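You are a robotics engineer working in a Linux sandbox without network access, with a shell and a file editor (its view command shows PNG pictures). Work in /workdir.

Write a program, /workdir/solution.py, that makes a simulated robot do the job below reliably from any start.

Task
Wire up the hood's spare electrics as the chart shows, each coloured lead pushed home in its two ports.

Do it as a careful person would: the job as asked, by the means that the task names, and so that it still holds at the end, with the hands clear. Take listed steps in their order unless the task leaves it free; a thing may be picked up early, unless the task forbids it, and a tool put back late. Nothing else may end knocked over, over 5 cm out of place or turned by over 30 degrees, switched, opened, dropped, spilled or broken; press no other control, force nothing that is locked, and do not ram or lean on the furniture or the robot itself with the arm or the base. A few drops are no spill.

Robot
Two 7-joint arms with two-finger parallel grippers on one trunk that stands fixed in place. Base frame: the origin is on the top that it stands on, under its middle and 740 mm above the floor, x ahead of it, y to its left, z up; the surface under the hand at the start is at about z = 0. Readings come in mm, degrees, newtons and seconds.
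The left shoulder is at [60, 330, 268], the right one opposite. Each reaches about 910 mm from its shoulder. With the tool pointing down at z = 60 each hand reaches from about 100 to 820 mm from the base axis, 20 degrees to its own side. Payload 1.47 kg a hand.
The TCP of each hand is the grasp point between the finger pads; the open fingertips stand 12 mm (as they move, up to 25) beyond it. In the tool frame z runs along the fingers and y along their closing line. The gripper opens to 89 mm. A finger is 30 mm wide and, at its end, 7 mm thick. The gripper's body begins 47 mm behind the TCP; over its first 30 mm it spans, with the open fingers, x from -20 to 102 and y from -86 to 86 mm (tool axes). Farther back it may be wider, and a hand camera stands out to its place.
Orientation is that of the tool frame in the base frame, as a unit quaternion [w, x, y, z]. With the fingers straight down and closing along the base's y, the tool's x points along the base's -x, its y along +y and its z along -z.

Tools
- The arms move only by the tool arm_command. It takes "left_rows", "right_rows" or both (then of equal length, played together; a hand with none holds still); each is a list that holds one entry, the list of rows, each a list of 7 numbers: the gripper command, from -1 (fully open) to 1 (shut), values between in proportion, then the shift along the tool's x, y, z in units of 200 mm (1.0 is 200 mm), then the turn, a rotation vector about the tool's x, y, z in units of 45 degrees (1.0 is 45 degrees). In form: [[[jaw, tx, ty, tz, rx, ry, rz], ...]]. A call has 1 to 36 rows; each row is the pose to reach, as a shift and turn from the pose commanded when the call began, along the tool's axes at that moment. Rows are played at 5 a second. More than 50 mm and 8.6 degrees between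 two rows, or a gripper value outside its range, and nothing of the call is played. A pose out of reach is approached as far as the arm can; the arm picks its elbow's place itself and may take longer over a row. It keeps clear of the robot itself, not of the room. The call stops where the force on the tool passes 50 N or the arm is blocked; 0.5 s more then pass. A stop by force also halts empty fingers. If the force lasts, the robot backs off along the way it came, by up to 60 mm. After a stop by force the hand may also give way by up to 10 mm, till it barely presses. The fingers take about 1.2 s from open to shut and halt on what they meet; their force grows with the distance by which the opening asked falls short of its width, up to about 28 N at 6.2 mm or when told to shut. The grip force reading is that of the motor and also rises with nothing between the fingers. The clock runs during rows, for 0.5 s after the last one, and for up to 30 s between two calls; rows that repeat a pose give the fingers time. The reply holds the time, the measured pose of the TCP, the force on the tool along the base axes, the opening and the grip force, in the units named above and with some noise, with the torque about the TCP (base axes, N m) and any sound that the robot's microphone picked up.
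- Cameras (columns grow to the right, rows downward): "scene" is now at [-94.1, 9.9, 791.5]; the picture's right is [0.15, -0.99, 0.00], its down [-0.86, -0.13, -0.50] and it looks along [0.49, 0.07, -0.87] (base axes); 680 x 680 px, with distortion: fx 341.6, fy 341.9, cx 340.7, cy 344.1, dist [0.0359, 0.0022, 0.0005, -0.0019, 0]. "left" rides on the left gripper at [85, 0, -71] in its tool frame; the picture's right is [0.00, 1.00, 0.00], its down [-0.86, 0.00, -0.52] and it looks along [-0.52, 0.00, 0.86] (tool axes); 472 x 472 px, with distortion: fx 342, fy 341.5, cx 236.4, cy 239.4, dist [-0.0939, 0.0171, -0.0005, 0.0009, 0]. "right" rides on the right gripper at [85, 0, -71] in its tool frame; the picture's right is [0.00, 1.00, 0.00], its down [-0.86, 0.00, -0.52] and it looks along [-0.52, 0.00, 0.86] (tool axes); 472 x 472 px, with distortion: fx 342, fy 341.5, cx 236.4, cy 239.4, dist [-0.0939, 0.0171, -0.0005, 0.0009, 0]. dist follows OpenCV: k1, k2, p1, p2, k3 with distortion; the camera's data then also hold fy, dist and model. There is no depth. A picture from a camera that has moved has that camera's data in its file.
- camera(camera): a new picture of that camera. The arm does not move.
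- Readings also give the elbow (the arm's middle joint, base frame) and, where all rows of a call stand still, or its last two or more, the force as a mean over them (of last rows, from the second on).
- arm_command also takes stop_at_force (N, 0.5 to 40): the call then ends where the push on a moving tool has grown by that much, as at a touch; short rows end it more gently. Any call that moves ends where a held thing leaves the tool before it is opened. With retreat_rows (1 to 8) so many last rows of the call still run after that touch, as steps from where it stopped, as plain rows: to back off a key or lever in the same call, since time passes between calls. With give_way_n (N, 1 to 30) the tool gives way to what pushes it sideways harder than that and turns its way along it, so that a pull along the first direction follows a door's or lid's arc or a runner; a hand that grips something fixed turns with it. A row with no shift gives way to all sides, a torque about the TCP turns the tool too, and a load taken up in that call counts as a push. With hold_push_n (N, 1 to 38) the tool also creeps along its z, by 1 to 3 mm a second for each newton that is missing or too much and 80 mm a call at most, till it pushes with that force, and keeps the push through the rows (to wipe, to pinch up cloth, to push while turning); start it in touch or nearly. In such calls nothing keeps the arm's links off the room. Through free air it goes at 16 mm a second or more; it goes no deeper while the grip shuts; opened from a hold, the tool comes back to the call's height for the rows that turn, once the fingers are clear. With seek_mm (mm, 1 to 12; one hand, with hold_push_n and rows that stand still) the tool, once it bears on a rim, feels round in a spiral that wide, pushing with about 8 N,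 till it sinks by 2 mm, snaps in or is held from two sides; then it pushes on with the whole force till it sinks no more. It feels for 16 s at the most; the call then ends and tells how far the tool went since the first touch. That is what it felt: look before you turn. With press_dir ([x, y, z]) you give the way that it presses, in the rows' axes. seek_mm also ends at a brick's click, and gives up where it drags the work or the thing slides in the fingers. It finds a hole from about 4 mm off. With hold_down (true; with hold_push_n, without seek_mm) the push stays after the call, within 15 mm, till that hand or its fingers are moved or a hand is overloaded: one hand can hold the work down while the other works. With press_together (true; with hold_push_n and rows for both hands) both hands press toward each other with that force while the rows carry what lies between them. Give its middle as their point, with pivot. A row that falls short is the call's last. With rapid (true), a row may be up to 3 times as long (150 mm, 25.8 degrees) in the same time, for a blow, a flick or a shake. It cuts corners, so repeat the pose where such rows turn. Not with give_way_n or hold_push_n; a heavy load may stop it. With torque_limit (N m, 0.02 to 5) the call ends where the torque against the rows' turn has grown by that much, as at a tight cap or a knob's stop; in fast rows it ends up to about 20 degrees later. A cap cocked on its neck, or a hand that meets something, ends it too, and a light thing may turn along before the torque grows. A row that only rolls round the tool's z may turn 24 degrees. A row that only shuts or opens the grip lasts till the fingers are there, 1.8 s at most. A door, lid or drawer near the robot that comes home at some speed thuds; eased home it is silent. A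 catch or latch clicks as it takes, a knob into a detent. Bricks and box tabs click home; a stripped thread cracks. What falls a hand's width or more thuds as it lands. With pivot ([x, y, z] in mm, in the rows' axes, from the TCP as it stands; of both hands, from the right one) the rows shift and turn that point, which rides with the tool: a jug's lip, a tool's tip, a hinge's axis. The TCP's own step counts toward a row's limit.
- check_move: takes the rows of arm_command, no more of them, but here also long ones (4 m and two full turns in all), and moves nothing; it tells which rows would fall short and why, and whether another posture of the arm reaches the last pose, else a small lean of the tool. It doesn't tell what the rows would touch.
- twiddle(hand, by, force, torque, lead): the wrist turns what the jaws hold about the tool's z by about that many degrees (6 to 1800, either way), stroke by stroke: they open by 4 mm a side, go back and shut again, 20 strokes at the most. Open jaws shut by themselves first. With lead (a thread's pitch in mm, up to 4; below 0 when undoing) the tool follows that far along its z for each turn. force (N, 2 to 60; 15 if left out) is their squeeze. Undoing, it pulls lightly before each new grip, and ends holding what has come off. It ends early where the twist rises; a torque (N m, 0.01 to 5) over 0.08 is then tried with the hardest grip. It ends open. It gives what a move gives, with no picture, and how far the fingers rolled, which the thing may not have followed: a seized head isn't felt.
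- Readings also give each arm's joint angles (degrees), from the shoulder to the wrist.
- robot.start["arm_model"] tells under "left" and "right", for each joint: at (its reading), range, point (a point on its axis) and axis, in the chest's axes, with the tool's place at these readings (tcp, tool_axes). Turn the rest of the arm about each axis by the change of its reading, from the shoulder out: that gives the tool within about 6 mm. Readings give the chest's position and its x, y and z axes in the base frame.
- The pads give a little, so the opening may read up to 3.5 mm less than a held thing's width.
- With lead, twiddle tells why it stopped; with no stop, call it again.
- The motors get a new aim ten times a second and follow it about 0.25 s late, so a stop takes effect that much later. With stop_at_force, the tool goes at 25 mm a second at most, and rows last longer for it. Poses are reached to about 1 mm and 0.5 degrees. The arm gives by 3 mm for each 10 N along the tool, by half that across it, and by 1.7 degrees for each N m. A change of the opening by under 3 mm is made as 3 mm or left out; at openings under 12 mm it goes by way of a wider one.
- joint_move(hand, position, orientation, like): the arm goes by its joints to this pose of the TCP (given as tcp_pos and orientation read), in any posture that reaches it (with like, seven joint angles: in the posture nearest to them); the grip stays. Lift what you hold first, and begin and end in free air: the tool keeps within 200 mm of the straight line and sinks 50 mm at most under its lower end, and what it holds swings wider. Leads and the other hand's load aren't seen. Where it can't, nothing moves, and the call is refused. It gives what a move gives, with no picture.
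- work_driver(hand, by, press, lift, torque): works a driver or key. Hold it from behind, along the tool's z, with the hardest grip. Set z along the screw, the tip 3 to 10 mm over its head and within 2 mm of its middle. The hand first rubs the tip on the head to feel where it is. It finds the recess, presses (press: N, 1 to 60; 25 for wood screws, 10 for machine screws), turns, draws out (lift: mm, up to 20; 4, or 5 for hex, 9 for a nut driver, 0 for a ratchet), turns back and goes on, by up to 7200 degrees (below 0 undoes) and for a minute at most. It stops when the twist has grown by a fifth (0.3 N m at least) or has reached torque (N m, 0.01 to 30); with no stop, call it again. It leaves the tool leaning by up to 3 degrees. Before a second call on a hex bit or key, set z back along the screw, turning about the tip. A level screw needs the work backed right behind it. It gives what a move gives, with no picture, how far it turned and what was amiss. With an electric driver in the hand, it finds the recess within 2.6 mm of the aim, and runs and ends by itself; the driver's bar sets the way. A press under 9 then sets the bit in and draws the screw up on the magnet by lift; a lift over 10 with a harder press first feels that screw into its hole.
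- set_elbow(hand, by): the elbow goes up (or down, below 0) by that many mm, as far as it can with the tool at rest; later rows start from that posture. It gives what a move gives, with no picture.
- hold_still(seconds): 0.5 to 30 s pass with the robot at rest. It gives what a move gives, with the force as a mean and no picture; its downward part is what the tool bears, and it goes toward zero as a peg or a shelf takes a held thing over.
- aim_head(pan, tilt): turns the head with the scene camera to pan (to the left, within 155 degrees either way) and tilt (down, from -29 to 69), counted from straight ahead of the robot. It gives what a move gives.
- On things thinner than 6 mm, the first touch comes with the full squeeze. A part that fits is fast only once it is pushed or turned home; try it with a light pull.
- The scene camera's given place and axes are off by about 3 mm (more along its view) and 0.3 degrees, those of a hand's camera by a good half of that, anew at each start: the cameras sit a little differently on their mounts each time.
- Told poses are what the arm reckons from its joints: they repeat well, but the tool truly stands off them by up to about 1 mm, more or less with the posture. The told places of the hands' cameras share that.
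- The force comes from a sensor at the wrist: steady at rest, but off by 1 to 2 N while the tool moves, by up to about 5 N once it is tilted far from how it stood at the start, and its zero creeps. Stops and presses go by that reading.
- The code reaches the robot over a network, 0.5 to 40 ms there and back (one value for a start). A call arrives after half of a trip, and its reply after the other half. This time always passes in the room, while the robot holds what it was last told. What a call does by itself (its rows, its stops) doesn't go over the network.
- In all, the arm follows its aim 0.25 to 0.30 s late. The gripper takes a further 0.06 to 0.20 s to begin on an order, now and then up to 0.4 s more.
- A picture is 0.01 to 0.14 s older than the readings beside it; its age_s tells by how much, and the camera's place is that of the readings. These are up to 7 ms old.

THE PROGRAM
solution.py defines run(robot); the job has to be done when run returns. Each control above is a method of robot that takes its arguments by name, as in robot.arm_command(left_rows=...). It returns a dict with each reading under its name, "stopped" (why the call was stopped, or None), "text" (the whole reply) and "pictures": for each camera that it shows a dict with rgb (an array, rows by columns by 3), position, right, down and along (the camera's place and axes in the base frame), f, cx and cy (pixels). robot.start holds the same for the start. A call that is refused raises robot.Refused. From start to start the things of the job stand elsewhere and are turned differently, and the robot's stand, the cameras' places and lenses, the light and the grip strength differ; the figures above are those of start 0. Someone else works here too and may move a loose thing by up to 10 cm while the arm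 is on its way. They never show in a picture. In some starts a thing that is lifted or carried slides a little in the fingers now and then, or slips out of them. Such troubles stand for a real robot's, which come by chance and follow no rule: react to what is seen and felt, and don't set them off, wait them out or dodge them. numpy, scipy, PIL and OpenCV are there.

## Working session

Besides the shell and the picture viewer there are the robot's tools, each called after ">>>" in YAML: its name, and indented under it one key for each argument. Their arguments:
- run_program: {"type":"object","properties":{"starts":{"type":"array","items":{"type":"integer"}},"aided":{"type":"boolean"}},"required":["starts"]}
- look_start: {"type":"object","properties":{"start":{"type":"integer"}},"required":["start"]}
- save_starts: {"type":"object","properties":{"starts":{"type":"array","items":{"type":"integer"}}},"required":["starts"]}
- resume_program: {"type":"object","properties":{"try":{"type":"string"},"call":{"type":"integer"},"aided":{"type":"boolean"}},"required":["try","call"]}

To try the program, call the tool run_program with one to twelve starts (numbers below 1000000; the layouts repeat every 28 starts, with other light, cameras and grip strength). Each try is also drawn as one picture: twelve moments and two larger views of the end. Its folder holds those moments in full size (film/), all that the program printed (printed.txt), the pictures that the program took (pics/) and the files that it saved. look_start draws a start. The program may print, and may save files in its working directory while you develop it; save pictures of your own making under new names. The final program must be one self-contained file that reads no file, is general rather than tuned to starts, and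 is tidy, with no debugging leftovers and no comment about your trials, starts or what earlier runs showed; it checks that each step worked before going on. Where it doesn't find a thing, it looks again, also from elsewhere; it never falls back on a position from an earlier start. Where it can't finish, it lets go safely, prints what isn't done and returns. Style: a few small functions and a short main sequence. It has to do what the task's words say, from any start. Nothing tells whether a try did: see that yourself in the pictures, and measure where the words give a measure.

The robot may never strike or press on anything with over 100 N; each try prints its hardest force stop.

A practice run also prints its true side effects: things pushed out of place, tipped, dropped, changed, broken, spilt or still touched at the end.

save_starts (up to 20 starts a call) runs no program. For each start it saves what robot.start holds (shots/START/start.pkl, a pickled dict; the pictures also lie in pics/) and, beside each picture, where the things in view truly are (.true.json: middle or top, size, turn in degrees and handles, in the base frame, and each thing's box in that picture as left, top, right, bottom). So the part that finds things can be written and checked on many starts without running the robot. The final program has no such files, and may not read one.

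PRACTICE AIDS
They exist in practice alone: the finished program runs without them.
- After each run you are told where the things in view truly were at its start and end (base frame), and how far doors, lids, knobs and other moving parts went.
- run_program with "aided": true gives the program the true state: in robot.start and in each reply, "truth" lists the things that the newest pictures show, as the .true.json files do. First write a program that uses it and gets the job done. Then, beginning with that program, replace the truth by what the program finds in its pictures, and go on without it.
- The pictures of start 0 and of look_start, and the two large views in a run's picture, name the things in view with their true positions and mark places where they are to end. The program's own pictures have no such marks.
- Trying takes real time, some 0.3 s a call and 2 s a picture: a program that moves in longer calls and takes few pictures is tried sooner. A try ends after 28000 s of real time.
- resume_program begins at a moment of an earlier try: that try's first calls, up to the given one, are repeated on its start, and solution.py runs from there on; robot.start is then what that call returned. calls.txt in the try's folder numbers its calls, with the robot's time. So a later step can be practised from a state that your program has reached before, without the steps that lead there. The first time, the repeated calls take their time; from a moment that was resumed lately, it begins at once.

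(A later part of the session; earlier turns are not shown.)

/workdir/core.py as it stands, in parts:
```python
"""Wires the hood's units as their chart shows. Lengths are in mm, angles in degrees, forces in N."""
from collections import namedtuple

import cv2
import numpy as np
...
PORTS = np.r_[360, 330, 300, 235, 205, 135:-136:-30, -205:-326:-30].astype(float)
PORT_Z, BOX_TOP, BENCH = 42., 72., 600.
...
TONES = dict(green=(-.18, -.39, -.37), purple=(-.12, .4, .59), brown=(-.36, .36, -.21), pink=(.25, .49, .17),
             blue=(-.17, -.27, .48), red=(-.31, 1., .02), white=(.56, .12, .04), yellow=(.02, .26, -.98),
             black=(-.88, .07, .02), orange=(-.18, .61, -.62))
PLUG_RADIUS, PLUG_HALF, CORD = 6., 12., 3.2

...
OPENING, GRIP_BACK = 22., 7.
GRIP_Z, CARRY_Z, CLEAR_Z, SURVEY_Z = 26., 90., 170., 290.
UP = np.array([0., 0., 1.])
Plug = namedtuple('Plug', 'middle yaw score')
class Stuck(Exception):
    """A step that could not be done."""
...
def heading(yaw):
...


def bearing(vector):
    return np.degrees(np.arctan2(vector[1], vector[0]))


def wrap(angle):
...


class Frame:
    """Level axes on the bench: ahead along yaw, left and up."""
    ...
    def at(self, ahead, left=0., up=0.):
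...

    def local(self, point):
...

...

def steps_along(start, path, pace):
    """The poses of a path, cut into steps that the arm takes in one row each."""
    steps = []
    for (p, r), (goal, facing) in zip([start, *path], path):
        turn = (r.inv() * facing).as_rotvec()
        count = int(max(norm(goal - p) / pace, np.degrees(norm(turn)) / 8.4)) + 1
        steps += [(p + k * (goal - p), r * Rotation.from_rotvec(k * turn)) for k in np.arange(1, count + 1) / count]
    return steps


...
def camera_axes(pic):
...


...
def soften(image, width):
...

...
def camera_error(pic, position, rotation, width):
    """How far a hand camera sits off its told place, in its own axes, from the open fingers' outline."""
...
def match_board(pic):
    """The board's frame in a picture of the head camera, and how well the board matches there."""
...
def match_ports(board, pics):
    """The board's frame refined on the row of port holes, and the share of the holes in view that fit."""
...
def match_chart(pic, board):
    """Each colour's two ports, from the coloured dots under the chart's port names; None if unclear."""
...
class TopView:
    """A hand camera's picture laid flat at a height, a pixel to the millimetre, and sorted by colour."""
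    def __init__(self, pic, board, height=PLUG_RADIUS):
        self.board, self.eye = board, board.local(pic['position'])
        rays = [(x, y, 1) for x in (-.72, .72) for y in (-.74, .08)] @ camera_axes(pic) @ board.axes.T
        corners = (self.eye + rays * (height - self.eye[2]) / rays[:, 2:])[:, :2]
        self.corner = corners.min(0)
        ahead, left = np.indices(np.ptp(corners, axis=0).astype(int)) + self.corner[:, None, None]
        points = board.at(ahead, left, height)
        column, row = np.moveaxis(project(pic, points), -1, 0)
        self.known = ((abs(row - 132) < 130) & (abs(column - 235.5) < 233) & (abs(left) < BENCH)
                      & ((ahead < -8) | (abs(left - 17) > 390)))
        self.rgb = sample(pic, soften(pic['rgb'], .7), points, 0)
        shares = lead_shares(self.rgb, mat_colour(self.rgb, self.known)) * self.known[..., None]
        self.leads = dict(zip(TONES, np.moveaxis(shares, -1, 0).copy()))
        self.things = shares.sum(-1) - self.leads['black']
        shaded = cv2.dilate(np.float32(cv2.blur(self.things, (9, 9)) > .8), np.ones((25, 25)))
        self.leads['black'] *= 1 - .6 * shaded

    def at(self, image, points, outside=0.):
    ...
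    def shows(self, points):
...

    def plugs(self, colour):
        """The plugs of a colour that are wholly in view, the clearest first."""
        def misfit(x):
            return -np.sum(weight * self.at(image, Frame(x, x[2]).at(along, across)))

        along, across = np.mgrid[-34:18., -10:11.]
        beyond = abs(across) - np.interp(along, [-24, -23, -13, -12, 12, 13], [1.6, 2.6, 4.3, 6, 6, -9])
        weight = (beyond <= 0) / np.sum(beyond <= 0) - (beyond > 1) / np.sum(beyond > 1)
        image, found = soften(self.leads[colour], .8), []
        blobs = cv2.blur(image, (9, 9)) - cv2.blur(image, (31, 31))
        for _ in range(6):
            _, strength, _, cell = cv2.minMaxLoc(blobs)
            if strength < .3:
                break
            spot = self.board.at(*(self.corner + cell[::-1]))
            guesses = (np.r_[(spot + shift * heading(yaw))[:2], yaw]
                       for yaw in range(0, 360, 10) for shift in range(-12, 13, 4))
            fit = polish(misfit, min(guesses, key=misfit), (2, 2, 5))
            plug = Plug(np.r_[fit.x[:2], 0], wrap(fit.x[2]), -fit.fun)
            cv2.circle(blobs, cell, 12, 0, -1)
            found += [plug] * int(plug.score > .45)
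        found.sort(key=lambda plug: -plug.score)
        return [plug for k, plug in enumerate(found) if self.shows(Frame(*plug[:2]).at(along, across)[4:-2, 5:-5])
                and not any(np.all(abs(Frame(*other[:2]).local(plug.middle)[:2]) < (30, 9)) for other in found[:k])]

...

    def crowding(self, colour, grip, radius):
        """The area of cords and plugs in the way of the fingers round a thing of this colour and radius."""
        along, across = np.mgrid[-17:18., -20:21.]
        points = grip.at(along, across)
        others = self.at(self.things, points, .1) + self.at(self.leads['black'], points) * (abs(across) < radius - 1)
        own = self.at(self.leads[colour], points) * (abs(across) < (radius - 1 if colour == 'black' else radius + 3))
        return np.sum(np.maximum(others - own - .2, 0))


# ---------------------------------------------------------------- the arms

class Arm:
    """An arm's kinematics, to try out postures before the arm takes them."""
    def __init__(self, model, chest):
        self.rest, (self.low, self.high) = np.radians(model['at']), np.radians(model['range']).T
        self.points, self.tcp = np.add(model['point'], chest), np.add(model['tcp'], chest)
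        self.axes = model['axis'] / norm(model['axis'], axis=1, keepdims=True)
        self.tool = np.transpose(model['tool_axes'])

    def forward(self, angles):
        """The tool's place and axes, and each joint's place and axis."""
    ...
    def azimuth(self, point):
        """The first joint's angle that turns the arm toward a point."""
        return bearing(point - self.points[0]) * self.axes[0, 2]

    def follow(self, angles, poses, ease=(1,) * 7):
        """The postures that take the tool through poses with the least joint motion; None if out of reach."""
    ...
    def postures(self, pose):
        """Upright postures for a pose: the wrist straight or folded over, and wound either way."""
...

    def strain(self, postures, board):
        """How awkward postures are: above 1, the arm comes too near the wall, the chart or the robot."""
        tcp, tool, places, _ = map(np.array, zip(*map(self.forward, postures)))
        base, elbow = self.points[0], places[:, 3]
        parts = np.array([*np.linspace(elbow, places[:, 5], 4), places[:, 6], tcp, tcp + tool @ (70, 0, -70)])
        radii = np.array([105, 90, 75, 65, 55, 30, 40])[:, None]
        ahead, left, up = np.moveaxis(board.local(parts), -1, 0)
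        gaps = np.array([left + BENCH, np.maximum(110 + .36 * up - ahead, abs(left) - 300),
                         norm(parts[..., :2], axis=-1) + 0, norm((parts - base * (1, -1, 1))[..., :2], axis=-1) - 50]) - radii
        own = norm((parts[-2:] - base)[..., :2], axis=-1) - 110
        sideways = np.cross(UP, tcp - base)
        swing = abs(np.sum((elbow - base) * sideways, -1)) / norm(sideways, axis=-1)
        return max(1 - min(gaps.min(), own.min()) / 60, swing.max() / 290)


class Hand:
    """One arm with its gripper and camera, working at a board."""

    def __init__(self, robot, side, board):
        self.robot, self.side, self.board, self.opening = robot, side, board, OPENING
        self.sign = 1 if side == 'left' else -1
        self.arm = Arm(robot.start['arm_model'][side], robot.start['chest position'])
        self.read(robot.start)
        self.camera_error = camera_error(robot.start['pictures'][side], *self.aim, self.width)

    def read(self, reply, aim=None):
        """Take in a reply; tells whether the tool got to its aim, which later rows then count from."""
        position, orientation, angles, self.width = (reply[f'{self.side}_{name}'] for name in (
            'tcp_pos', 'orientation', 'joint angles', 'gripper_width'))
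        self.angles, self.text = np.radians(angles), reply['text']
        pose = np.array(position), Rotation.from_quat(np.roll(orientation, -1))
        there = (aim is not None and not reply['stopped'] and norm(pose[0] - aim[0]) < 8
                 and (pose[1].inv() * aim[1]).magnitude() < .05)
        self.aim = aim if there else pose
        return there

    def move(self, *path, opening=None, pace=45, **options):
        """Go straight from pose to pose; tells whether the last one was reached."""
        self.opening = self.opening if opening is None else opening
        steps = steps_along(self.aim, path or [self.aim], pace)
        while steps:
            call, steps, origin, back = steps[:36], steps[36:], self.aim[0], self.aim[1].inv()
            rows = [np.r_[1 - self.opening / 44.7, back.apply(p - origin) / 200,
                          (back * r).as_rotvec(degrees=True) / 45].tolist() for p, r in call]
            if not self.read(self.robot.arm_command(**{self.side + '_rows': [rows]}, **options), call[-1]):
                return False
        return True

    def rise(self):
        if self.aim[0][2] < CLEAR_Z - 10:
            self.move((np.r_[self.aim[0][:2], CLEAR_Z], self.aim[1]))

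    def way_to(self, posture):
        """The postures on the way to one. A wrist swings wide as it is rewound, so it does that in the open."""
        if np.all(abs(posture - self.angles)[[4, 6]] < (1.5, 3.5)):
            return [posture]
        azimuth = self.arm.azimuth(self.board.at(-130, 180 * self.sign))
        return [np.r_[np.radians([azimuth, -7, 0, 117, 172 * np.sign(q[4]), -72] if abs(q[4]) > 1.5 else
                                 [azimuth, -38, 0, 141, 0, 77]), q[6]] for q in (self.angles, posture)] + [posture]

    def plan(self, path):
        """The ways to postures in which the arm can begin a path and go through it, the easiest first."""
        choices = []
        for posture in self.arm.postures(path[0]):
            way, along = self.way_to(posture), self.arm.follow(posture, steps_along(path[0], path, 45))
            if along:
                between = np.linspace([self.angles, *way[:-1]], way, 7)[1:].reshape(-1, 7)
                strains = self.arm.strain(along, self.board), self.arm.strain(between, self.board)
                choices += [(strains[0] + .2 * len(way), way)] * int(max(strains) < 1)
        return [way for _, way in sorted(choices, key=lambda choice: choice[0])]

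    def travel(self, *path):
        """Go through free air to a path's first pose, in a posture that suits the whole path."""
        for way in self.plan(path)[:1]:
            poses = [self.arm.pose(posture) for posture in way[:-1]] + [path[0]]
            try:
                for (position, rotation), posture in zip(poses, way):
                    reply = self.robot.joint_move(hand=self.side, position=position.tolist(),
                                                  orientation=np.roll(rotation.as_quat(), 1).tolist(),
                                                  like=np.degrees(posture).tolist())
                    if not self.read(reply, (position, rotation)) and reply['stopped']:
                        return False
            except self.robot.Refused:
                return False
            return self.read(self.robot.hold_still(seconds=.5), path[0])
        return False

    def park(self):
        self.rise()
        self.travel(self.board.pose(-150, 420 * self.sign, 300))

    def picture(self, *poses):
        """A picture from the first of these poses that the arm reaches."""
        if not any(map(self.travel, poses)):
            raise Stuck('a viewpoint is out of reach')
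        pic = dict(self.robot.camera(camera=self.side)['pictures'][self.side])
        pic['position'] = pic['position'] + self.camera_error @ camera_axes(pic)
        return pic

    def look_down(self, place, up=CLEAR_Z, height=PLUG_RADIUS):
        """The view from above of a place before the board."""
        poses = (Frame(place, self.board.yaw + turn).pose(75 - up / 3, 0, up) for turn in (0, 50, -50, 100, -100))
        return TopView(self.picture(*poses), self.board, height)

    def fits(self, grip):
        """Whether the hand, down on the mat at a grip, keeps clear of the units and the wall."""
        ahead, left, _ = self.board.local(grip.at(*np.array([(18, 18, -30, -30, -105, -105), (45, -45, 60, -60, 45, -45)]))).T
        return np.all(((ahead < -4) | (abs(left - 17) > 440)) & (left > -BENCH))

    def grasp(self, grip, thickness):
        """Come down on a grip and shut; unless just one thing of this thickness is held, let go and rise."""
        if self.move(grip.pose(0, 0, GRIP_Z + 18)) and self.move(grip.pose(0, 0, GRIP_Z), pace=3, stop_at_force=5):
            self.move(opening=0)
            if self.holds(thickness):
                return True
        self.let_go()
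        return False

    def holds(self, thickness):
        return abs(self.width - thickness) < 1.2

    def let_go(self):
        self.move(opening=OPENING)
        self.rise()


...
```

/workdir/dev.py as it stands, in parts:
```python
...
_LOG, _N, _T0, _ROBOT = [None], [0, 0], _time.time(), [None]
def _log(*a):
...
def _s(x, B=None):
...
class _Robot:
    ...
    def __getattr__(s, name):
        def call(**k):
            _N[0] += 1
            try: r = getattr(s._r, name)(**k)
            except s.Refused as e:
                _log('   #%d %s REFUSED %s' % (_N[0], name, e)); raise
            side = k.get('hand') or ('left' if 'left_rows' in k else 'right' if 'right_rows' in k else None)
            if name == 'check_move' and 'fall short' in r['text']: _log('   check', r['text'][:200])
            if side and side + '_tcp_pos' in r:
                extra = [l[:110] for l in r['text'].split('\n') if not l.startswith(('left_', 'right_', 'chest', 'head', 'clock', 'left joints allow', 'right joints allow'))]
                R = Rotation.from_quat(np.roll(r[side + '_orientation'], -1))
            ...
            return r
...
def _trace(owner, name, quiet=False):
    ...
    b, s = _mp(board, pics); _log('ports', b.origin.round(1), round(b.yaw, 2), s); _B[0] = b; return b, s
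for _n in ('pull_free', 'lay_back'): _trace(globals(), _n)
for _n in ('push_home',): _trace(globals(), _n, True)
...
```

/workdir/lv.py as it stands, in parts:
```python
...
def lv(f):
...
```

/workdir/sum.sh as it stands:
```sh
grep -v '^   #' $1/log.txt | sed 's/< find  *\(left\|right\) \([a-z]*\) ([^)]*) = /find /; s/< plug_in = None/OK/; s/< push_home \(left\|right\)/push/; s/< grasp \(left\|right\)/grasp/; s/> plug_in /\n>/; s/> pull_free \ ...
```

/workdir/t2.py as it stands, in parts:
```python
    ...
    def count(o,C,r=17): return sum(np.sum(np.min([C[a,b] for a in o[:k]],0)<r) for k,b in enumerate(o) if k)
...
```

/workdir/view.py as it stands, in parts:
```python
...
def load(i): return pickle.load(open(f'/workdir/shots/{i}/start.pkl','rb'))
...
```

View /workdir/v/a.png

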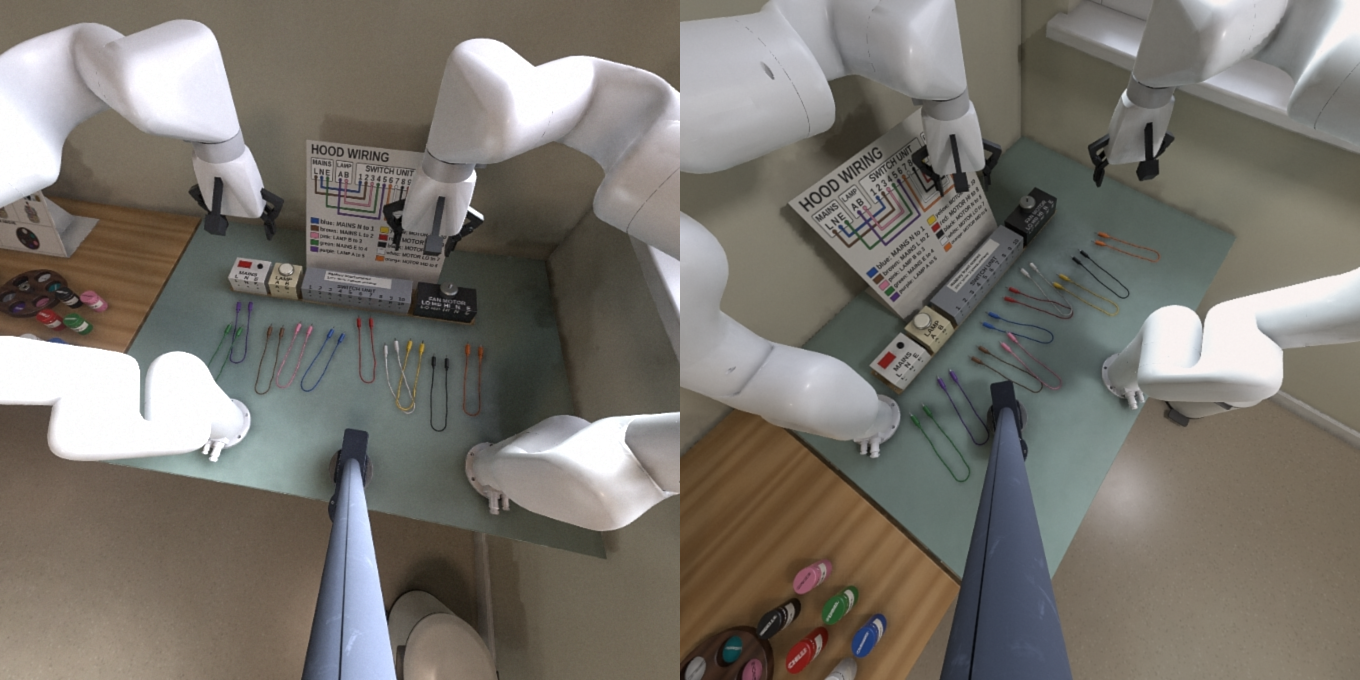

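```bash
cd /workdir && cp core.py old/core_v1.py && python - <<'E'
s=open('core.py').read()
head=s[:s.index('class Hand:')]
def rep(a,b):
    global head
    assert head.count(a)==1,a
    head=head.replace(a,b)
rep("from collections import namedtuple\n","from collections import namedtuple\nfrom itertools import combinations, permutations\n")
rep("PLUG_RADIUS, PLUG_HALF, CORD = 6., 12., 3.2","PLUG_RADIUS, PLUG_HALF, CORD_RADIUS, LEAD_LENGTH = 6., 12., 1.6, 400.")
rep("GRIP_Z, CARRY_Z, CLEAR_Z, SURVEY_Z = 26., 90., 170., 290.","TOUCH_Z, GRIP_Z, CARRY_Z, CLEAR_Z, SURVEY_Z = 25.2, 28.5, 92., 170., 270.")
rep("def steps_along(",'''def at_height(pose, up):
    return np.r_[pose[0][:2], up], pose[1]


def raised(pose):
    return at_height(pose, max(pose[0][2], CLEAR_Z))


def steps_along(''')
rep('''        self.things = shares.sum(-1) - self.leads['black']
        shaded = cv2.dilate(np.float32(cv2.blur(self.things, (9, 9)) > .8), np.ones((25, 25)))
        self.leads['black'] *= 1 - .6 * shaded
''','''        coloured = shares.sum(-1) - self.leads['black']
        self.leads['black'] *= 1 - .6 * cv2.dilate(np.float32(cv2.blur(coloured, (9, 9)) > .8), np.ones((25, 25)))
        self.things = coloured + self.leads['black']
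        self.thick = cv2.morphologyEx(self.things, cv2.MORPH_OPEN, np.ones((7, 7)))
''')
a=head.index("    def plugs(self, colour):"); b=head.index("        blobs = cv2.blur(image")
head=head[:a]+'''    def likeness(self, image, frame, front=18):
        """How well a plug lying in this frame, seen from its cord up to front, explains an image."""
        along, across = np.mgrid[-34.:front, -10:11.]
        beyond = abs(across) - np.interp(along, [-24, -23, -13, -12, 12, 13], [1.6, 2.6, 4.3, 6, 6, -9])
        seen = self.at(image, frame.at(along, across))
        return seen[beyond <= 0].mean() - seen[beyond > 1].mean()

    def plugs(self, colour):
        """The plugs of a colour that are wholly in view, the clearest first."""
        def misfit(x):
            return -self.likeness(image, Frame(x, x[2]))

        image, found = soften(self.leads[colour], .8), []
'''+head[b:]
rep("self.shows(Frame(*plug[:2]).at(along, across)[4:-2, 5:-5])","self.shows(Frame(*plug[:2]).at(*np.mgrid[-30:16:15, -3:4:6]))")
rep("found += [plug] * int(plug.score > .45)","found += [plug] * int(plug.score > .4)")
a=head.index("    def crowding("); b=head.index("# ---------------------------------------------------------------- the arms")
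head=head[:a]+'''    def crowding(self, colour, grip, radius, low=()):
        """The area of things in the way of a grip on a lead; the fingers pass over the cords of the low colours."""
        along, across = np.mgrid[-17:20., -20:21.]
        points = grip.at(along, across)
        things = self.at(self.things, points, .2)
        beside = things - .9 * sum(self.at(self.leads[name], points) for name in low)
        over = (things - self.at(self.leads[colour], points)) * (abs(across) < radius - 2) * (along > -4)
        return np.sum(np.where(abs(across) > radius + 3.5, np.maximum(beside, self.at(self.thick, points)), over))

    def gap(self, colour, port):
        """How far a plug of this colour stands out of a port; None if it is not in it."""
        image = soften(self.leads[colour], .8)
        score, gap = max((self.likeness(image, Frame(self.board.at(-PLUG_HALF - gap, port + side), self.board.yaw), 3), gap)
                         for gap in np.arange(-4, 14, .5) for side in range(-3, 4))
        return gap if score > .25 else None


'''+head[b:]
rep("        self.axes = model['axis']","        self.base, self.axes = self.points[0], model['axis']")
rep("bearing(point - self.points[0])","bearing(point - self.base)")
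a=head.index("    def strain(")
head=head[:a]+'''    def strain(self, postures, board):
        """How awkward postures are: above 1, the arm comes too near the wall, the chart, the robot or a joint's end."""
        tcp, tool, places, _ = map(np.array, zip(*map(self.forward, postures)))
        elbow, low = places[:, 3], tcp[:, 2] < CLEAR_Z - 5
        parts = np.array([*np.linspace(elbow, places[:, 5], 4), places[:, 6], tcp, tcp + tool @ (70, 0, -70)])
        radii = np.array([105, 90, 75, 65, 55, 30, 40])[:, None]
        ahead, left, up = np.moveaxis(board.local(parts), -1, 0)
        pole, other, own = (norm((parts - self.base * side)[..., :2], axis=-1) for side in (0, (1, -1, 1), 1))
        gaps = [np.array([left + BENCH, np.maximum(110 + .36 * up - ahead, abs(left) - 300), pole, other - 80]) - radii,
                own[-2:] - 110, own[-2] - 215 * low, np.where(ahead[-2] > 5, up[-2] - 150, 60),
                3 * (167 - np.degrees(np.abs(postures)[:, 6]))]
        sideways = np.cross(UP, tcp - self.base)
        swing = abs(np.sum((elbow - self.base) * sideways, -1)) / norm(sideways, axis=-1)
        return max(1 - min(map(np.min, gaps)) / 60, swing.max() / 290)


'''
tail='''class Hand:
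    """One arm with its gripper and camera, working at a board."""

    def __init__(self, robot, side, board):
        self.robot, self.side, self.board, self.opening = robot, side, board, OPENING
        self.sign = 1 if side == 'left' else -1
        self.arm = Arm(robot.start['arm_model'][side], robot.start['chest position'])
        self.read(robot.start)
        self.camera_error = camera_error(robot.start['pictures'][side], *self.pose, self.width)

    def read(self, reply, aim=None):
        """Take in a reply; tells whether the tool got to its aim, which later rows then count from."""
        position, orientation, angles, self.width = (reply[f'{self.side}_{name}'] for name in (
            'tcp_pos', 'orientation', 'joint angles', 'gripper_width'))
        self.angles, self.text = np.radians(angles), reply['text']
        self.pose = np.array(position), Rotation.from_quat(np.roll(orientation, -1))
        there = (aim is not None and not reply['stopped'] and 'commanded pose' not in self.text
                 and norm(self.pose[0] - aim[0]) < 16)
        self.aim = aim if there else self.pose
        return there

    def move(self, *path, opening=None, pace=45, **options):
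        """Go straight from pose to pose; tells whether the last one was reached."""
        self.opening = self.opening if opening is None else opening
        steps = steps_along(self.aim, path or [self.aim], pace)
        while steps:
            call, steps, origin, back = steps[:36], steps[36:], self.aim[0], self.aim[1].inv()
            rows = [np.r_[1 - self.opening / 44.7, back.apply(p - origin) / 200,
                          (back * r).as_rotvec(degrees=True) / 45].tolist() for p, r in call]
            if not self.read(self.robot.arm_command(**{self.side + '_rows': [rows]}, **options), call[-1]):
                return False
        return True

    def rise(self):
        if self.aim[0][2] < CLEAR_Z - 10:
            self.move(raised(self.aim))

    def way_to(self, posture):
        """The postures on the way to one. A wrist swings wide as it is rewound, so it does that in the open."""
        if np.all(abs(posture - self.angles)[[4, 6]] < (1.5, 3.5)):
            return [posture]
        azimuth = self.arm.azimuth(self.board.at(-130, 180 * self.sign))
        return [np.r_[np.radians([azimuth, -7, 0, 117, 172 * np.sign(q[4]), -72] if abs(q[4]) > 1.5 else
                                 [azimuth, -38, 0, 141, 0, 77]), np.clip(q[6], -2.5, 2.5)]
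                for q in (self.angles, posture)] + [posture]

    def plan(self, *path):
        """The ways to postures from which the arm can go down a path and up again, the easiest first."""
        choices, top = [], raised(path[0])
        for posture in self.arm.postures(top):
            way, along = self.way_to(posture), self.arm.follow(posture, steps_along(top, [*path, raised(path[-1])], 45))
            if along:
                between = np.linspace([self.angles, *way[:-1]], way, 7)[1:].reshape(-1, 7)[1:]
                strains = self.arm.strain(along, self.board), self.arm.strain(between, self.board)
                choices += [(strains[0] + .2 * len(way), way)] * int(max(strains) < 1)
        return [way for _, way in sorted(choices, key=lambda choice: choice[0])]

    def travel(self, *path):
        """Go through free air to above a path's first pose, in a posture that suits the whole path."""
        self.rise()
        for way in self.plan(*path)[:1]:
            poses = [self.arm.pose(posture) for posture in way[:-1]] + [raised(path[0])]
            try:
                return all(self.read(self.robot.joint_move(
                    hand=self.side, position=position.tolist(), orientation=np.roll(rotation.as_quat(), 1).tolist(),
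                    like=np.degrees(posture).tolist()), (position, rotation)) for (position, rotation), posture in zip(poses, way))
            except self.robot.Refused:
                break
        return False

    def park(self):
        """Draw the hand in, high over the bench, where the other arm can pass under it."""
        toward = bearing(self.board.at(-130, 180 * self.sign) - self.arm.base)
        any(self.travel(Frame(self.arm.base, toward + turn * self.sign).pose(250, 0, 540)) for turn in (30, 15, 0))

    def picture(self, pose):
        """Settle at a pose near by and take a picture."""
        self.move(pose)
        pic = dict(self.robot.camera(camera=self.side)['pictures'][self.side])
        pic['position'] = pic['position'] + self.camera_error @ camera_axes(pic)
        return pic

    def grasp(self, pose, radius):
        """Come down to a pose and shut; unless just one thing of this radius is held, let go."""
        if self.move(at_height(pose, pose[0][2] + 52)):
            self.move(pose, pace=4, stop_at_force=5)
        if self.aim[0][2] < pose[0][2] + 2:
            self.move(opening=0)
        return self.holds(radius) or self.let_go()

    def holds(self, radius):
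        return -2.5 < self.width - 2 * radius < 1.3

    def let_go(self):
        """Ease off, open the fingers and rise, clear of the board's face."""
        ahead = self.board.local(self.pose[0])[0]
        self.move(self.pose, opening=OPENING)
        self.move((self.aim[0] - self.board.axes[0] * np.clip(ahead + 24, 0, 6), self.aim[1]), raised(self.aim))


# ---------------------------------------------------------------- handling one plug

def grip_on(plug):
    return Frame(plug.middle - GRIP_BACK * heading(plug.yaw), plug.yaw)


def port_pose(board, port, gap, grip_z=GRIP_Z):
    """The tool, holding a plug taken at this height with its shoulder a gap short of a port."""
    return board.pose(-gap - PLUG_HALF - GRIP_BACK, port, PORT_Z + grip_z - PLUG_RADIUS)


def route_to_port(board, grip, port, grip_z=GRIP_Z):
    return (grip.pose(0, 0, grip_z), grip.pose(-12, 0, CARRY_Z), board.pose(-55, port, CARRY_Z),
            port_pose(board, port, 26, grip_z), port_pose(board, port, 19, grip_z))


def route_to_place(grip, radius, behind, place):
    """The way to lift a plug, by a grip this far behind its middle, out from under other cords and to a place."""
    top = max(CARRY_Z, behind + 70)
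    return (grip.pose(0, 0, TOUCH_Z + .55 * radius), grip.pose(-.4 * behind, 0, GRIP_Z + .4 * behind),
            grip.pose(-.4 * behind, 0, top), place.pose(.2 * behind, 0, top),
            place.pose(-behind, 0, GRIP_Z + min(.3 * behind, 12)))


def push_home(hand, port, grip_z):
    """Push the held plug into a port, feeling for the hole if it bears on the rim; tells whether it snapped in."""
    for _ in range(2):
        hand.move(port_pose(hand.board, port, -10, grip_z), pace=2, stop_at_force=26)
        if 'snap' not in hand.text and hand.holds(PLUG_RADIUS):
            hand.move(hand.pose)
            hand.move(hold_push_n=26, seek_mm=5, press_dir=[-1, 0, 0])
        if 'snap' in hand.text:
            return True
        if not hand.holds(PLUG_RADIUS) or hand.board.local(hand.pose[0])[0] < -29:
            return False
        port = hand.board.local(hand.pose[0])[1]
        grip_z = hand.pose[0][2] - PORT_Z + PLUG_RADIUS
    return False


def lay_back(hand, grip):
    """Put the held plug down where it was taken from, so that it can be taken afresh."""
    if hand.holds(PLUG_RADIUS):
        back = hand.aim[0] + hand.board.axes[0] * min(-45 - hand.board.local(hand.aim[0])[0], 0), hand.aim[1]
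        hand.move(back, pace=8)
        hand.move(at_height(back, CARRY_Z), grip.pose(0, 0, CARRY_Z), grip.pose(0, 0, GRIP_Z + 20), pace=25)
        hand.move(grip.pose(0, 0, GRIP_Z + 1), pace=4, stop_at_force=5)
    hand.let_go()


# ---------------------------------------------------------------- the job

def find_board(robot):
    pic = robot.start['pictures']['scene']
    for pan, tilt in ((0, 55), (30, 55), (-30, 55), (None, None)):
        board, score = match_board(pic)
        if score > .4:
            return board
        if pan is None:
            raise Stuck('the board of units was not found')
        robot.aim_head(pan=pan, tilt=tilt)
        pic = robot.camera(camera='scene')['pictures']['scene']


def cover(board, ports, plugs):
    """How much a lead's cord, once it hangs between its ports, will lie over these plugs."""
    depth = 55 + np.sqrt(max((LEAD_LENGTH / 2 - 54) ** 2 - (np.ptp(ports) / 2) ** 2, 0))
    cord = board.at(*np.linspace([(-45, port) for port in ports], (-depth, np.mean(ports)), 20).T)
    return sum(np.exp(-(norm(cord - grip_on(plug).origin, axis=-1).min() / 28) ** 2) for plug in plugs)


class Job:
    """The two hands at the bench, the ports that they have filled and the loose plugs that they have seen."""

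    def __init__(self, robot):
        self.board = find_board(robot)
        self.hands = [Hand(robot, side, self.board) for side in ('left', 'right')]
        self.busy, self.chart = None, {}
        self.filled, self.sightings = {colour: [] for colour in TONES}, {colour: [] for colour in TONES}

    def call(self, hand):
        """Give the bench to one hand."""
        if hand is not self.busy:
            self.hands[hand.sign > 0].park()
            self.busy = hand
        return hand

    def able(self, *path):
        """The hand that is best placed to go along a path; None if neither can."""
        def distance(hand):
            return max(norm(position - hand.arm.base) for position, _ in path) - 150 * (hand is self.busy)
        return next((hand for hand in sorted(self.hands, key=distance) if hand.plan(*path)), None)

    def send(self, *path):
        """The hand that has gone to above a path that it can follow; None if neither could."""
        hand = self.able(*path)
        return hand if hand and self.call(hand).travel(*path) else None

    def read_chart(self):
        for ahead, left in ((-90, 0), (-70, 50), (-120, -30)):
            pose = self.board.pose(ahead, left, 380, 42)
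            self.chart = self.send(pose) and match_chart(self.busy.picture(pose), self.board)
            if self.chart:
                return
        raise Stuck('the chart could not be read')

    def measure_ports(self, hand):
        """Correct a hand's frame of the board on the ports of its side, as its own camera sees them."""
        pics = []
        for left in (60, 270, 170, -40, 110):
            pose = self.board.pose(-75, left * hand.sign, 125, 25)
            if self.call(hand).travel(pose):
                pics.append(hand.picture(pose))
                board, share = match_ports(self.board, pics) if len(pics) > 1 else (None, 0)
                if share > .6:
                    hand.board = board
                    return
        raise Stuck('the ports were not found')

    def view_of(self, place, up, height=PLUG_RADIUS):
        """The view from above of a place before the board; None if it is out of reach."""
        for turn in (0, 50, -50, 100, -100):
            pose = Frame(place, self.board.yaw + turn).pose(75 - up / 3, 0, up)
            if self.send(pose):
                return TopView(self.busy.picture(pose), self.busy.board, height)

    def look(self, place, up):
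        """Look down on a place, and note the loose plugs there."""
        view = self.view_of(place, up)
        for colour, earlier in self.sightings.items() if view else ():
            loose = 2 - len(self.filled[colour])
            now = view.plugs(colour)[:loose] if loose else []
            self.sightings[colour] = now + [p for p in earlier if all(norm(p.middle - q.middle) > 15 for q in now)
                                            and not view.shows(Frame(*p[:2]).at(*np.mgrid[-30:31:30, -30:31:30]))]
        return view

    def order(self, colours):
        """The order of work in which the finished cords come to lie over the fewest loose plugs."""
        covers = {(a, b): cover(self.board, self.chart[a], self.sightings[b]) for a, b in permutations(colours, 2)}
        return min(permutations(colours), key=lambda order: sum(map(covers.get, combinations(order, 2))))

    def crowding(self, view, colour, grip, radius):
        """How much is in the way of a grip, with the units, the plugs in them and the wall as the worst."""
        ahead, left, _ = self.board.local(grip.at(*np.mgrid[-26:16:8, -22:23:11].reshape(2, -1))).T
        body = self.board.local(grip.at(*np.array([(18, 18, -30, -30, -105, -105), (45, -45, 60, -60, 45, -45)])))
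        blocked = (any(np.any((ahead > -38) & (abs(left - port) < 8)) for ports in self.filled.values() for port in ports)
                   or np.any((body[:, 0] > -6) & (abs(body[:, 1] - 17) < 440)) or np.any(body[:, 1] < -BENCH))
        low = [name for name in TONES if not self.filled[name] and radius == PLUG_RADIUS]
        return view.crowding(colour, grip, radius, low) + 1000 * blocked

    def find(self, colour, ports):
        """A view from close above a loose plug of this colour, and that plug."""
        def effort(plug):
            return min(norm(self.board.at(-20, port) - plug.middle) for port in ports) - 200 * plug.score

        side = np.sign(np.mean(ports))
        sweep = [self.board.at(ahead, side * left) for left in (230, 20, 430, -200) for ahead in (-110, -240)]
        for _ in range(16):
            if self.sightings[colour]:
                self.sightings[colour].sort(key=effort)
                place = self.sightings[colour].pop(0).middle
                view = self.look(place, CLEAR_Z)
                near = [p for p in view.plugs(colour) if norm(p.middle - place) < 55] if view else []
                if near:
                    return view, min(near, key=lambda p: effort(p) + 3 * self.crowding(view, colour, grip_on(p), PLUG_RADIUS))
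            elif sweep:
                self.look(sweep.pop(0), SURVEY_Z)
        raise Stuck(f'no loose {colour} plug was found')

    def clear_places(self, view, plug, port):
        """Places near a plug where it would lie free and could be taken to its port, the best first."""
        off = wrap(plug.yaw - self.board.yaw)
        clutter = cv2.blur(view.things + np.float32(~view.known) / 4, (41, 41)) + cv2.blur(view.things, (61, 61))
        points = self.board.at(*np.mgrid[-250:-89:16, -460:461:20])
        costs = 1000 * view.at(clutter, points, .3) + .15 * norm(points - plug.middle, axis=-1)
        for point in points.reshape(-1, 3)[np.argsort(costs, None)[:30]]:
            place = Frame(point, self.board.yaw + off - np.clip(off, -90, 90))
            if self.able(*route_to_port(self.board, place, port)):
                yield Frame(place.at(GRIP_BACK), place.yaw)

    def pull_free(self, colour, plug, port, tried):
        """Lift a plug out from among the others, by its cord if need be, and lay it down in a clear place."""
        def cost(hold):
            grip, radius, behind = hold
            return self.crowding(view, colour, grip, radius) + .15 * behind + 25 * times(tried, grip)

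        view = self.look(plug.middle - 45 * heading(plug.yaw), SURVEY_Z - 40)
        if view:
            holds = [(grip_on(plug), PLUG_RADIUS, GRIP_BACK)]
            holds += [(grip, CORD_RADIUS, 24 + 5 * k) for k, grip in enumerate(view.cord(colour, plug))][4::2]
            holds = [hold for hold in sorted(holds, key=cost)[:5] if cost(hold) < 1000]
            for place in self.clear_places(view, plug, port):
                for grip, radius, behind in holds:
                    route = route_to_place(grip, radius, behind, place)
                    taut = any(norm(position - self.board.at(-12, end, PORT_Z)) > LEAD_LENGTH - 25 - behind
                               for position, _ in route for end in self.filled[colour])
                    hand = not taut and self.send(*route)
                    if hand:
                        tried.append(grip)
                        if hand.grasp(route[0], radius):
                            if not hand.move(*route[1:], pace=5, stop_at_force=6):
                                hand.move(at_height(hand.aim, route[-1][0][2]), pace=5, stop_at_force=6)
                            hand.let_go()
                            self.sightings[colour].append(Plug(place.origin, place.yaw, 9))
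                        return True
        return False

    def plug_in(self, colour):
        """Push one loose plug of this colour home in one of its empty ports."""
        ports, tried = [port for port in self.chart[colour] if port not in self.filled[colour]], []
        for _ in range(10):
            view, plug = self.find(colour, ports)
            grip = grip_on(plug)
            port = min(ports, key=lambda port: abs(self.board.local(plug.middle)[1] - port))
            crowding = self.crowding(view, colour, grip, PLUG_RADIUS)
            hand = crowding < 20 and times(tried, grip) < 2 and self.send(*route_to_port(self.board, grip, port))
            if not hand:
                if self.pull_free(colour, plug, port, tried):
                    continue
                hand = crowding < 1000 and self.send(*route_to_port(self.board, grip, port))
            if not hand:
                break
            tried.append(grip)
            if hand.grasp(grip.pose(0, 0, GRIP_Z), PLUG_RADIUS):
                grip_z = hand.pose[0][2]
                if (hand.move(*route_to_port(hand.board, grip, port, grip_z)[1:], pace=25) and hand.holds(PLUG_RADIUS)
                        and push_home(hand, port, grip_z)):
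                    hand.let_go()
                    self.filled[colour].append(port)
                    self.sightings[colour] = [p for p in self.sightings[colour] if norm(p.middle - plug.middle) > 9]
                    return
                lay_back(hand, grip)
        raise Stuck(f'a {colour} plug would not go in')

    def wire(self):
        """Fill the empty ports, first on the left and then on the right."""
        for side in (1, -1):
            colours = [c for c in self.chart if np.mean(self.chart[c]) * side > 0 and len(self.filled[c]) < 2]
            for left in (110, 340) if colours else ():
                self.look(self.board.at(-120, side * left), SURVEY_Z)
            for colour in self.order(colours):
                try:
                    while len(self.filled[colour]) < 2:
                        self.plug_in(colour)
                except Stuck as trouble:
                    print(trouble)

    def check(self):
        """Look at the filled ports: push home what has crept out, and note as empty those whose plug is gone."""
        for group in np.split(PORTS[::-1], 4):
            view = self.view_of(self.board.at(-15, group.mean()), CLEAR_Z + 20, PORT_Z)
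            for colour, port in [(c, p) for c in self.chart for p in self.filled[c] if p in group and view]:
                gap = view.gap(colour, port)
                if gap is None:
                    self.filled[colour].remove(port)
                elif gap > 2.5:
                    hand = self.send(port_pose(self.board, port, gap), port_pose(self.board, port, 0))
                    if hand and hand.grasp(port_pose(hand.board, port, gap), PLUG_RADIUS):
                        hand.move(port_pose(hand.board, port, -10), pace=2, stop_at_force=26)
                        hand.let_go()

    def undone(self):
        return [colour for colour, ports in self.filled.items() if len(ports) < 2]


def times(tried, grip):
    """How often a grip has been tried before."""
    return sum(norm(grip.origin - other.origin) < 9 for other in tried)


def run(robot):
    try:
        job = Job(robot)
        job.read_chart()
        for hand in job.hands[::-1]:
            job.measure_ports(hand)
    except Stuck as trouble:
        print(f'Nothing is wired: {trouble}.')
        return
    for _ in range(3):
        job.wire()
        job.check()
        if not job.undone():
            break
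    job.busy.park()
    print('Not wired: ' + ', '.join(job.undone()) if job.undone() else 'All leads are wired and checked.')
'''
open('core.py','w').write(head+tail)
E
cat > t4.py <<'E'
from lv import *
import re
for s in (0,5,18,21,6,2):
    d=f'runs/011_start{s}'; CH=dict(blue=(330,135),brown=(360,105),pink=(205,75),green=(300,45),purple=(235,15),orange=(-235,-15),white=(-205,-45),black=(-295,-75),red=(-265,-105),yellow=(-325,-135))
    ok=[(c,float(p)) for p in re.findall(r'push_home \w+ (\S+) = True',open(d+'/log.txt').read()) for c in CH if float(p) in CH[c]]
    for f in sorted(glob.glob(d+'/view*.pkl')):
        if pickle.load(open(f,'rb'))[3]==(PORT_Z,):
            V=lv(f); mid=V.eye[1]
            print(s,f[-7:-4],' '.join('%s%s:%s'%(c[:3],'+' if (c,p) in ok else '-',V.gap(c,p)) for c in CH for p in CH[c] if abs(p-mid)<100))
E
python t4.py
```

```text
0 047 blu+:1.0 bro-:None pin+:0.0 gre+:0.5 pur+:0.0
0 048 blu+:0.0 bro-:None pin+:0.5 gre+:-0.5 pur-:None ora-:None
0 122 ora-:None whi+:1.0 bla-:None red-:None yel-:None
0 123 pur-:None ora-:None whi+:1.5 bla-:None red-:None yel-:None
5 054 blu+:-0.5 bro+:-0.5 pin-:None gre+:-0.5 pur-:None
5 055 blu+:0.5 bro+:-0.5 pin-:None gre+:-0.5 pur-:None ora-:None
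5 113 ora-:None whi+:-0.5 bla+:10.5 red-:None yel-:None
5 114 pur-:None ora-:None whi+:0.0 bla+:1.0 red-:None yel-:None
18 039 blu+:1.0 bro+:0.5 pin-:None gre+:0.0 pur+:0.0
18 040 blu+:0.5 bro+:-0.5 pin-:None gre+:0.5 pur+:-0.5 ora-:None
21 061 blu+:-1.0 bro+:0.0 pin+:5.0 gre+:0.5 pur+:1.5
21 062 blu+:0.5 bro+:0.5 pin-:None gre+:-0.5 pur-:None ora-:None
21 139 ora-:None whi+:0.5 bla+:3.0 red-:None yel-:None
21 140 pur-:None ora-:None whi-:None bla+:1.0 red-:None yel-:None
6 036 blu+:2.5 bro-:None pin-:None gre-:None pur+:1.5
6 037 blu+:0.5 bro-:None pin-:None gre-:None pur+:-1.0 ora-:None
2 049 blu+:0.5 bro+:-1.0 pin+:0.0 gre+:-0.5 pur+:-1.0
2 050 blu+:1.5 bro+:-0.5 pin-:None gre+:-0.5 pur+:-0.5 ora-:None
2 121 ora-:None whi+:0.5 bla+:12.5 red-:None yel-:None
2 122 pur+:2.0 ora-:None whi+:2.0 bla-:None red-:None yel-:None
```

```bash
cd /workdir && python lv.py both 5:113 21:61 2:121,122
```

```text
(no output)
```

View /workdir/v/a.png

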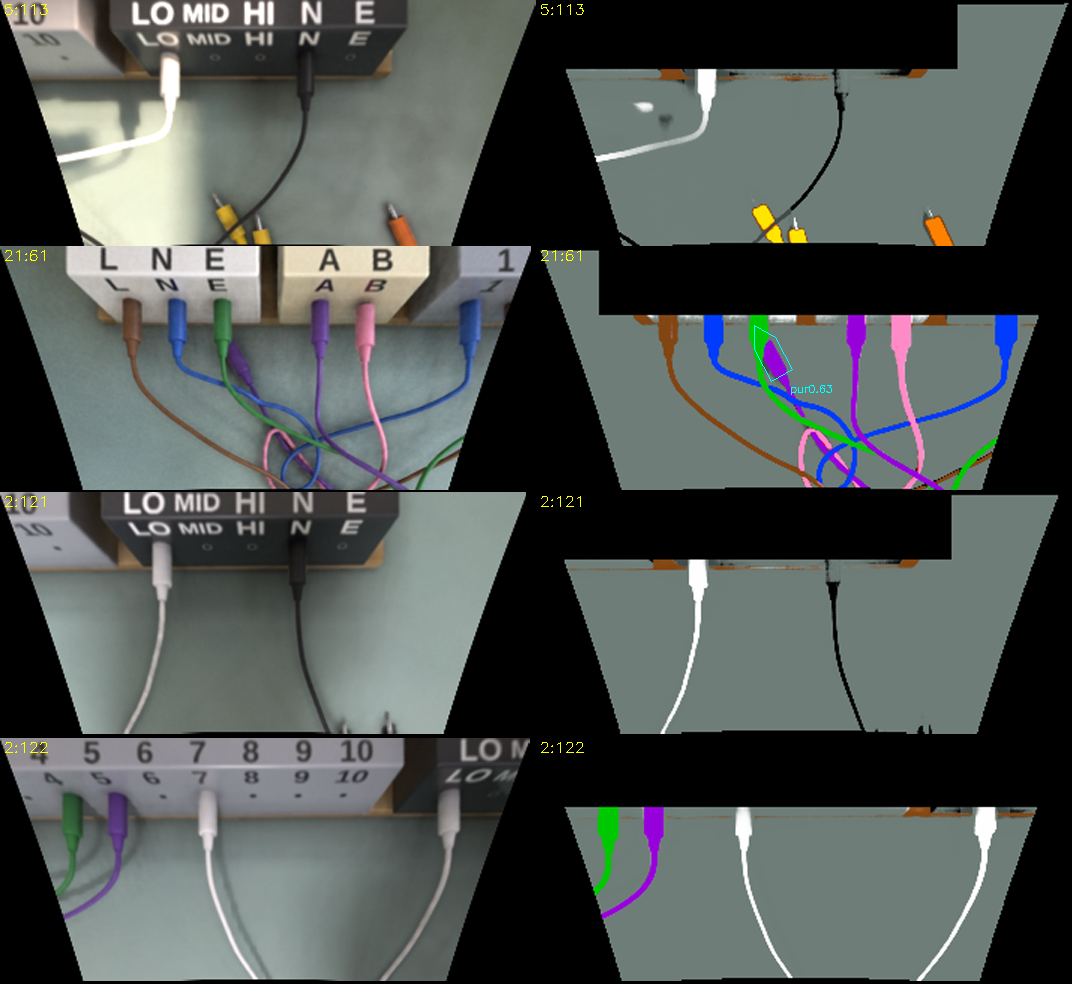

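```bash
cd /workdir && python - <<'E'
s=open('core.py').read()
s=s.replace("((ahead < -8) | (abs(left - 17) > 390))","((ahead < -7 - height / 6) | (abs(left - 17) > 390))").replace("self.board.yaw), 3), gap)","self.board.yaw), -3), gap)")
open('core.py','w').write(s)
d=open('dev.py').read()
d=d[:d.index("for _n in ('pull_free', 'lay_back')")]+'''for _n in ('push_home', 'lay_back'): _trace(globals(), _n, True)
for _n in ('plug_in', 'check'): _trace(Job, _n)
for _n in ('order',): _trace(Job, _n, True)
for _n in ('grasp', 'park'): _trace(Hand, _n, True)
_fd = Job.find
def _fd2(self, colour, ports):
    v, p = _fd(self, colour, ports); _log('find v%d %s cr%.0f' % (v.number, _s(p), self.crowding(v, colour, grip_on(p), PLUG_RADIUS))); return v, p
Job.find = _fd2
_pf = Job.pull_free
def _pf2(self, colour, plug, port, tried):
    _log('PULL v%d' % (_N[1] + 1)); r = _pf(self, colour, plug, port, tried)
    _log('->', r, *[_s(p) for p in self.sightings[colour] if p.score == 9]); return r
Job.pull_free = _pf2
_ab = Job.able
def _ab2(self, *path):
    h = _ab(self, *path)
    if not h: _log('   # noplan', _s(list(path)))
    return h
Job.able = _ab2
_gp = TopView.gap
def _gp2(self, colour, port):
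    g = _gp(self, colour, port); _log('%s:%s' % (colour[:3], g)); return g
TopView.gap = _gp2
_mv = Hand.move
def _mv2(self, *path, **k):
    guess = self.arm.follow(self.angles, steps_along(self.aim, path or [self.aim], 45))
    r = _mv(self, *path, **k)
    if r and guess:
        e = norm(self.arm.forward(guess[-1])[2][3] - self.arm.forward(self.angles)[2][3])
        if e > 30: _log('ELBOW#%d off %.0f' % (_N[0], e))
    return r
Hand.move = _mv2
_run = run
def run(robot):
    try: _run(_Robot(robot))
    except Exception:
        _log(_tb.format_exc()); print(_tb.format_exc()[-600:])
    _log('real %.0f s' % (_time.time() - _T0))
'''
d=d.replace("l[:110] for l in","l[:150] for l in").replace("'head', 'clock',","'head', 'clock', 'stops so far',")
open('dev.py','w').write(d)
open('sum.sh','w').write(r'''grep -v '^   #' $1/log.txt | sed 's/< plug_in = None/OK/; s/< push_home \(left\|right\) \(\S*\) \S*/push \2/; s/< grasp \(l\|r\)\S* (\[\(\S*\), \(\S*\), \S*\] \(\S*\)) \(\S*\)/\1grasp(\2,\3 \4 r\5)/; s/> plug_in /\n>/; s/< park \(l\|r\).*/park\1/; s/< lay_back.*/layback/; s/< order.*=/\n>order/; s/Plug//g; s/\.00//g; s/ = True/+/; s/ = \(False\|None\)/-/; s/ r6)/)/' | tr '\n' ' ' | sed 's/ >/\n>/g' | cut -c1-${2:-700}; echo; grep -h 'leant\|its limit\|blocked\|REFUSED\|thud' $1/log.txt | cut -c1-250 | head -5; grep -o ' t[0-9]* ' $1/log.txt | tail -1
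''')
E
python t4.py | grep bla+; cat > t1.py <<'E'
from core import *
from view import load
import pickle,sys,time
BS=[Frame(*x) for x in pickle.load(open('boards.pkl','rb'))]
class R:
    Refused=Exception
    def __init__(s,i): s.start=load(i)
import core
for i in map(int,sys.argv[1:]):
    core.find_board=lambda r:BS[i]
    J=Job(R(i)); B=J.board; t=time.time(); n=0
    print(i,B.origin.round(),'park',[[len(h.plan(Frame(h.arm.base,bearing(B.at(-130,180*h.sign)-h.arm.base)+k*h.sign).pose(250,0,540))) for k in (30,15,0)] for h in J.hands],'chart',[len(h.plan(B.pose(-90,0,380,42))) for h in J.hands],'ports',[[len(h.plan(B.pose(-75,l*h.sign,125,25))) for l in (60,270,170,-40,110)] for h in J.hands])
    for a in (-50,-110,-170,-230):
        row=''
        for v in range(440,-441,-80):
            for y in (40,-40):
                port=(300 if v>150 else 45) if v>0 else (-265 if v<-150 else -75)
                f=[bool(h.plan(*route_to_port(B,Frame(B.at(a,v),B.yaw+y),port))) for h in J.hands]; n+=2
                row+='.LRB'[f[0]+2*f[1]]
            row+=' '
        print('  ',a,row)
    print('  s/plan %.2f'%((time.time()-t)/n))
E
python t1.py 6 1 & python t1.py 18 25 > /tmp/o; wait; cat /tmp/o
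```

```text
5 113 ora-:None whi+:-0.5 bla+:1.5 red-:None yel-:None
5 114 pur-:None ora-:None whi+:0.0 bla+:1.0 red-:None yel-:None
21 139 ora-:None whi+:-0.5 bla+:-1.5 red-:None yel-:None
21 140 pur-:None ora-:None whi-:None bla+:1.5 red-:None yel-:None
2 121 ora-:None whi+:0.0 bla+:2.5 red-:None yel-:None
6 [461.  61.   0.] park [[0, 0, 0], [0, 0, 0]] chart [3, 3] ports [[3, 3, 3, 3, 3], [3, 3, 3, 3, 3]]
   -50 LL LL LL LL BB LB BB BB BB BB RR RR 
   -110 LL LL LL LL BB BB BB BB BB BB BB RR 
   -170 LL LL LL LL BB BB BB BB BB BB BB RR 
   -230 LL .. .. .. BB BB BB BB BB LL .L .. 
  s/plan 0.04
1 [420. -36.   0.] park [[0, 0, 0], [0, 0, 0]] chart [3, 3] ports [[3, 3, 3, 3, 3], [3, 3, 3, 3, 3]]
   -50 LL LL BB BB BB BB BB BB BB RR RR RR 
   -110 LL BB BB BB BB BB BB BB BB BB RR RR 
   -170 .. RR RR BB BB BB BB BB LL LL .. RR 
   -230 .. .. R. RR BB BB BB LB .L .. .. .. 
  s/plan 0.03
18 [ 465. -191.    0.] park [[0, 0, 0], [0, 0, 0]] chart [1, 3] ports [[3, 3, 3, 1, 3], [3, 3, 2, 3, 2]]
   -50 BB BB LB LB BR BB BB RR RR RR RR RR 
   -110 BB BB BB LB BB BB BB BB RR RR RR RR 
   -170 BB BB BB BB BB BB BB BB RR RR RR RR 
   -230 R. BB BB BB BB BB LL LL .. RR RR RR 
  s/plan 0.04
25 [416.   5.   0.] park [[0, 0, 0], [0, 0, 0]] chart [3, 3] ports [[3, 3, 4, 3, 3], [3, 2, 3, 3, 3]]
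   -50 LL LL LL LL BB BB BB BB BB BB RR RR 
   -110 LL LL LL LL BB BB BB BB BB BB RR RR 
   -170 .. .. .. L. BB BB BB BB BB LL .. .. 
   -230 .. .. .. .. BB BB BB BB .L .. .. .. 
  s/plan 0.03
```

```bash
cd /workdir && python - <<'E'
from core import *
from view import load
s=load(6); A=Arm(s['arm_model']['right'],s['chest position'])
for q in ([0,-40,0,110,0,110,0],[0,-45,0,105,0,120,0],[0,-45,0,105,172,-88,0],[0,-50,0,115,172,-88,0],[0,-55,0,115,172,-88,0],[0,-55,0,115,0,88,0],[0,-7,0,117,172,-72,0],[0,-38,0,141,0,77,0]):
    t,R,P,_=A.forward(np.radians(q)); print(q,(t-A.base*(1,1,0)).round(),R[:,2].round(2),'elbow',(P[3]-A.base*(1,1,0)).round(),'wrist',(P[5]-A.base*(1,1,0)).round())
E
```

```text
[0, -40, 0, 110, 0, 110, 0] [223.   0. 469.] [ 0. -0. -1.] elbow [-148.   -0.  526.] wrist [147.  -0. 716.]
[0, -45, 0, 105, 0, 120, 0] [164.   0. 504.] [ 0. -0. -1.] elbow [-170.   -0.  512.] wrist [ 88.  -0. 751.]
[0, -45, 0, 105, 172, -88, 0] [153. -35. 503.] [ 0.53 -0.14 -0.84] elbow [-170.   -0.  512.] wrist [ 88.  -0. 751.]
[0, -50, 0, 115, 172, -88, 0] [130. -35. 459.] [ 0.45 -0.14 -0.88] elbow [-191.   -0.  496.] wrist [ 87.  -0. 712.]
[0, -55, 0, 115, 172, -88, 0] [113. -35. 470.] [ 0.53 -0.14 -0.84] elbow [-210.   -0.  479.] wrist [ 48.  -0. 717.]
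[0, -55, 0, 115, 0, 88, 0] [243.   0. 548.] [ 0.53 -0.   -0.85] elbow [-210.   -0.  479.] wrist [ 48.  -0. 717.]
[0, -7, 0, 117, 172, -72, 0] [281. -36. 279.] [-0.03 -0.13 -0.99] elbow [ 16.  -0. 565.] wrist [365.  -0. 521.]
[0, -38, 0, 141, 0, 77, 0] [288.   0. 283.] [ 0. -0. -1.] elbow [-139.   -0.  531.] wrist [212.  -0. 530.]
```

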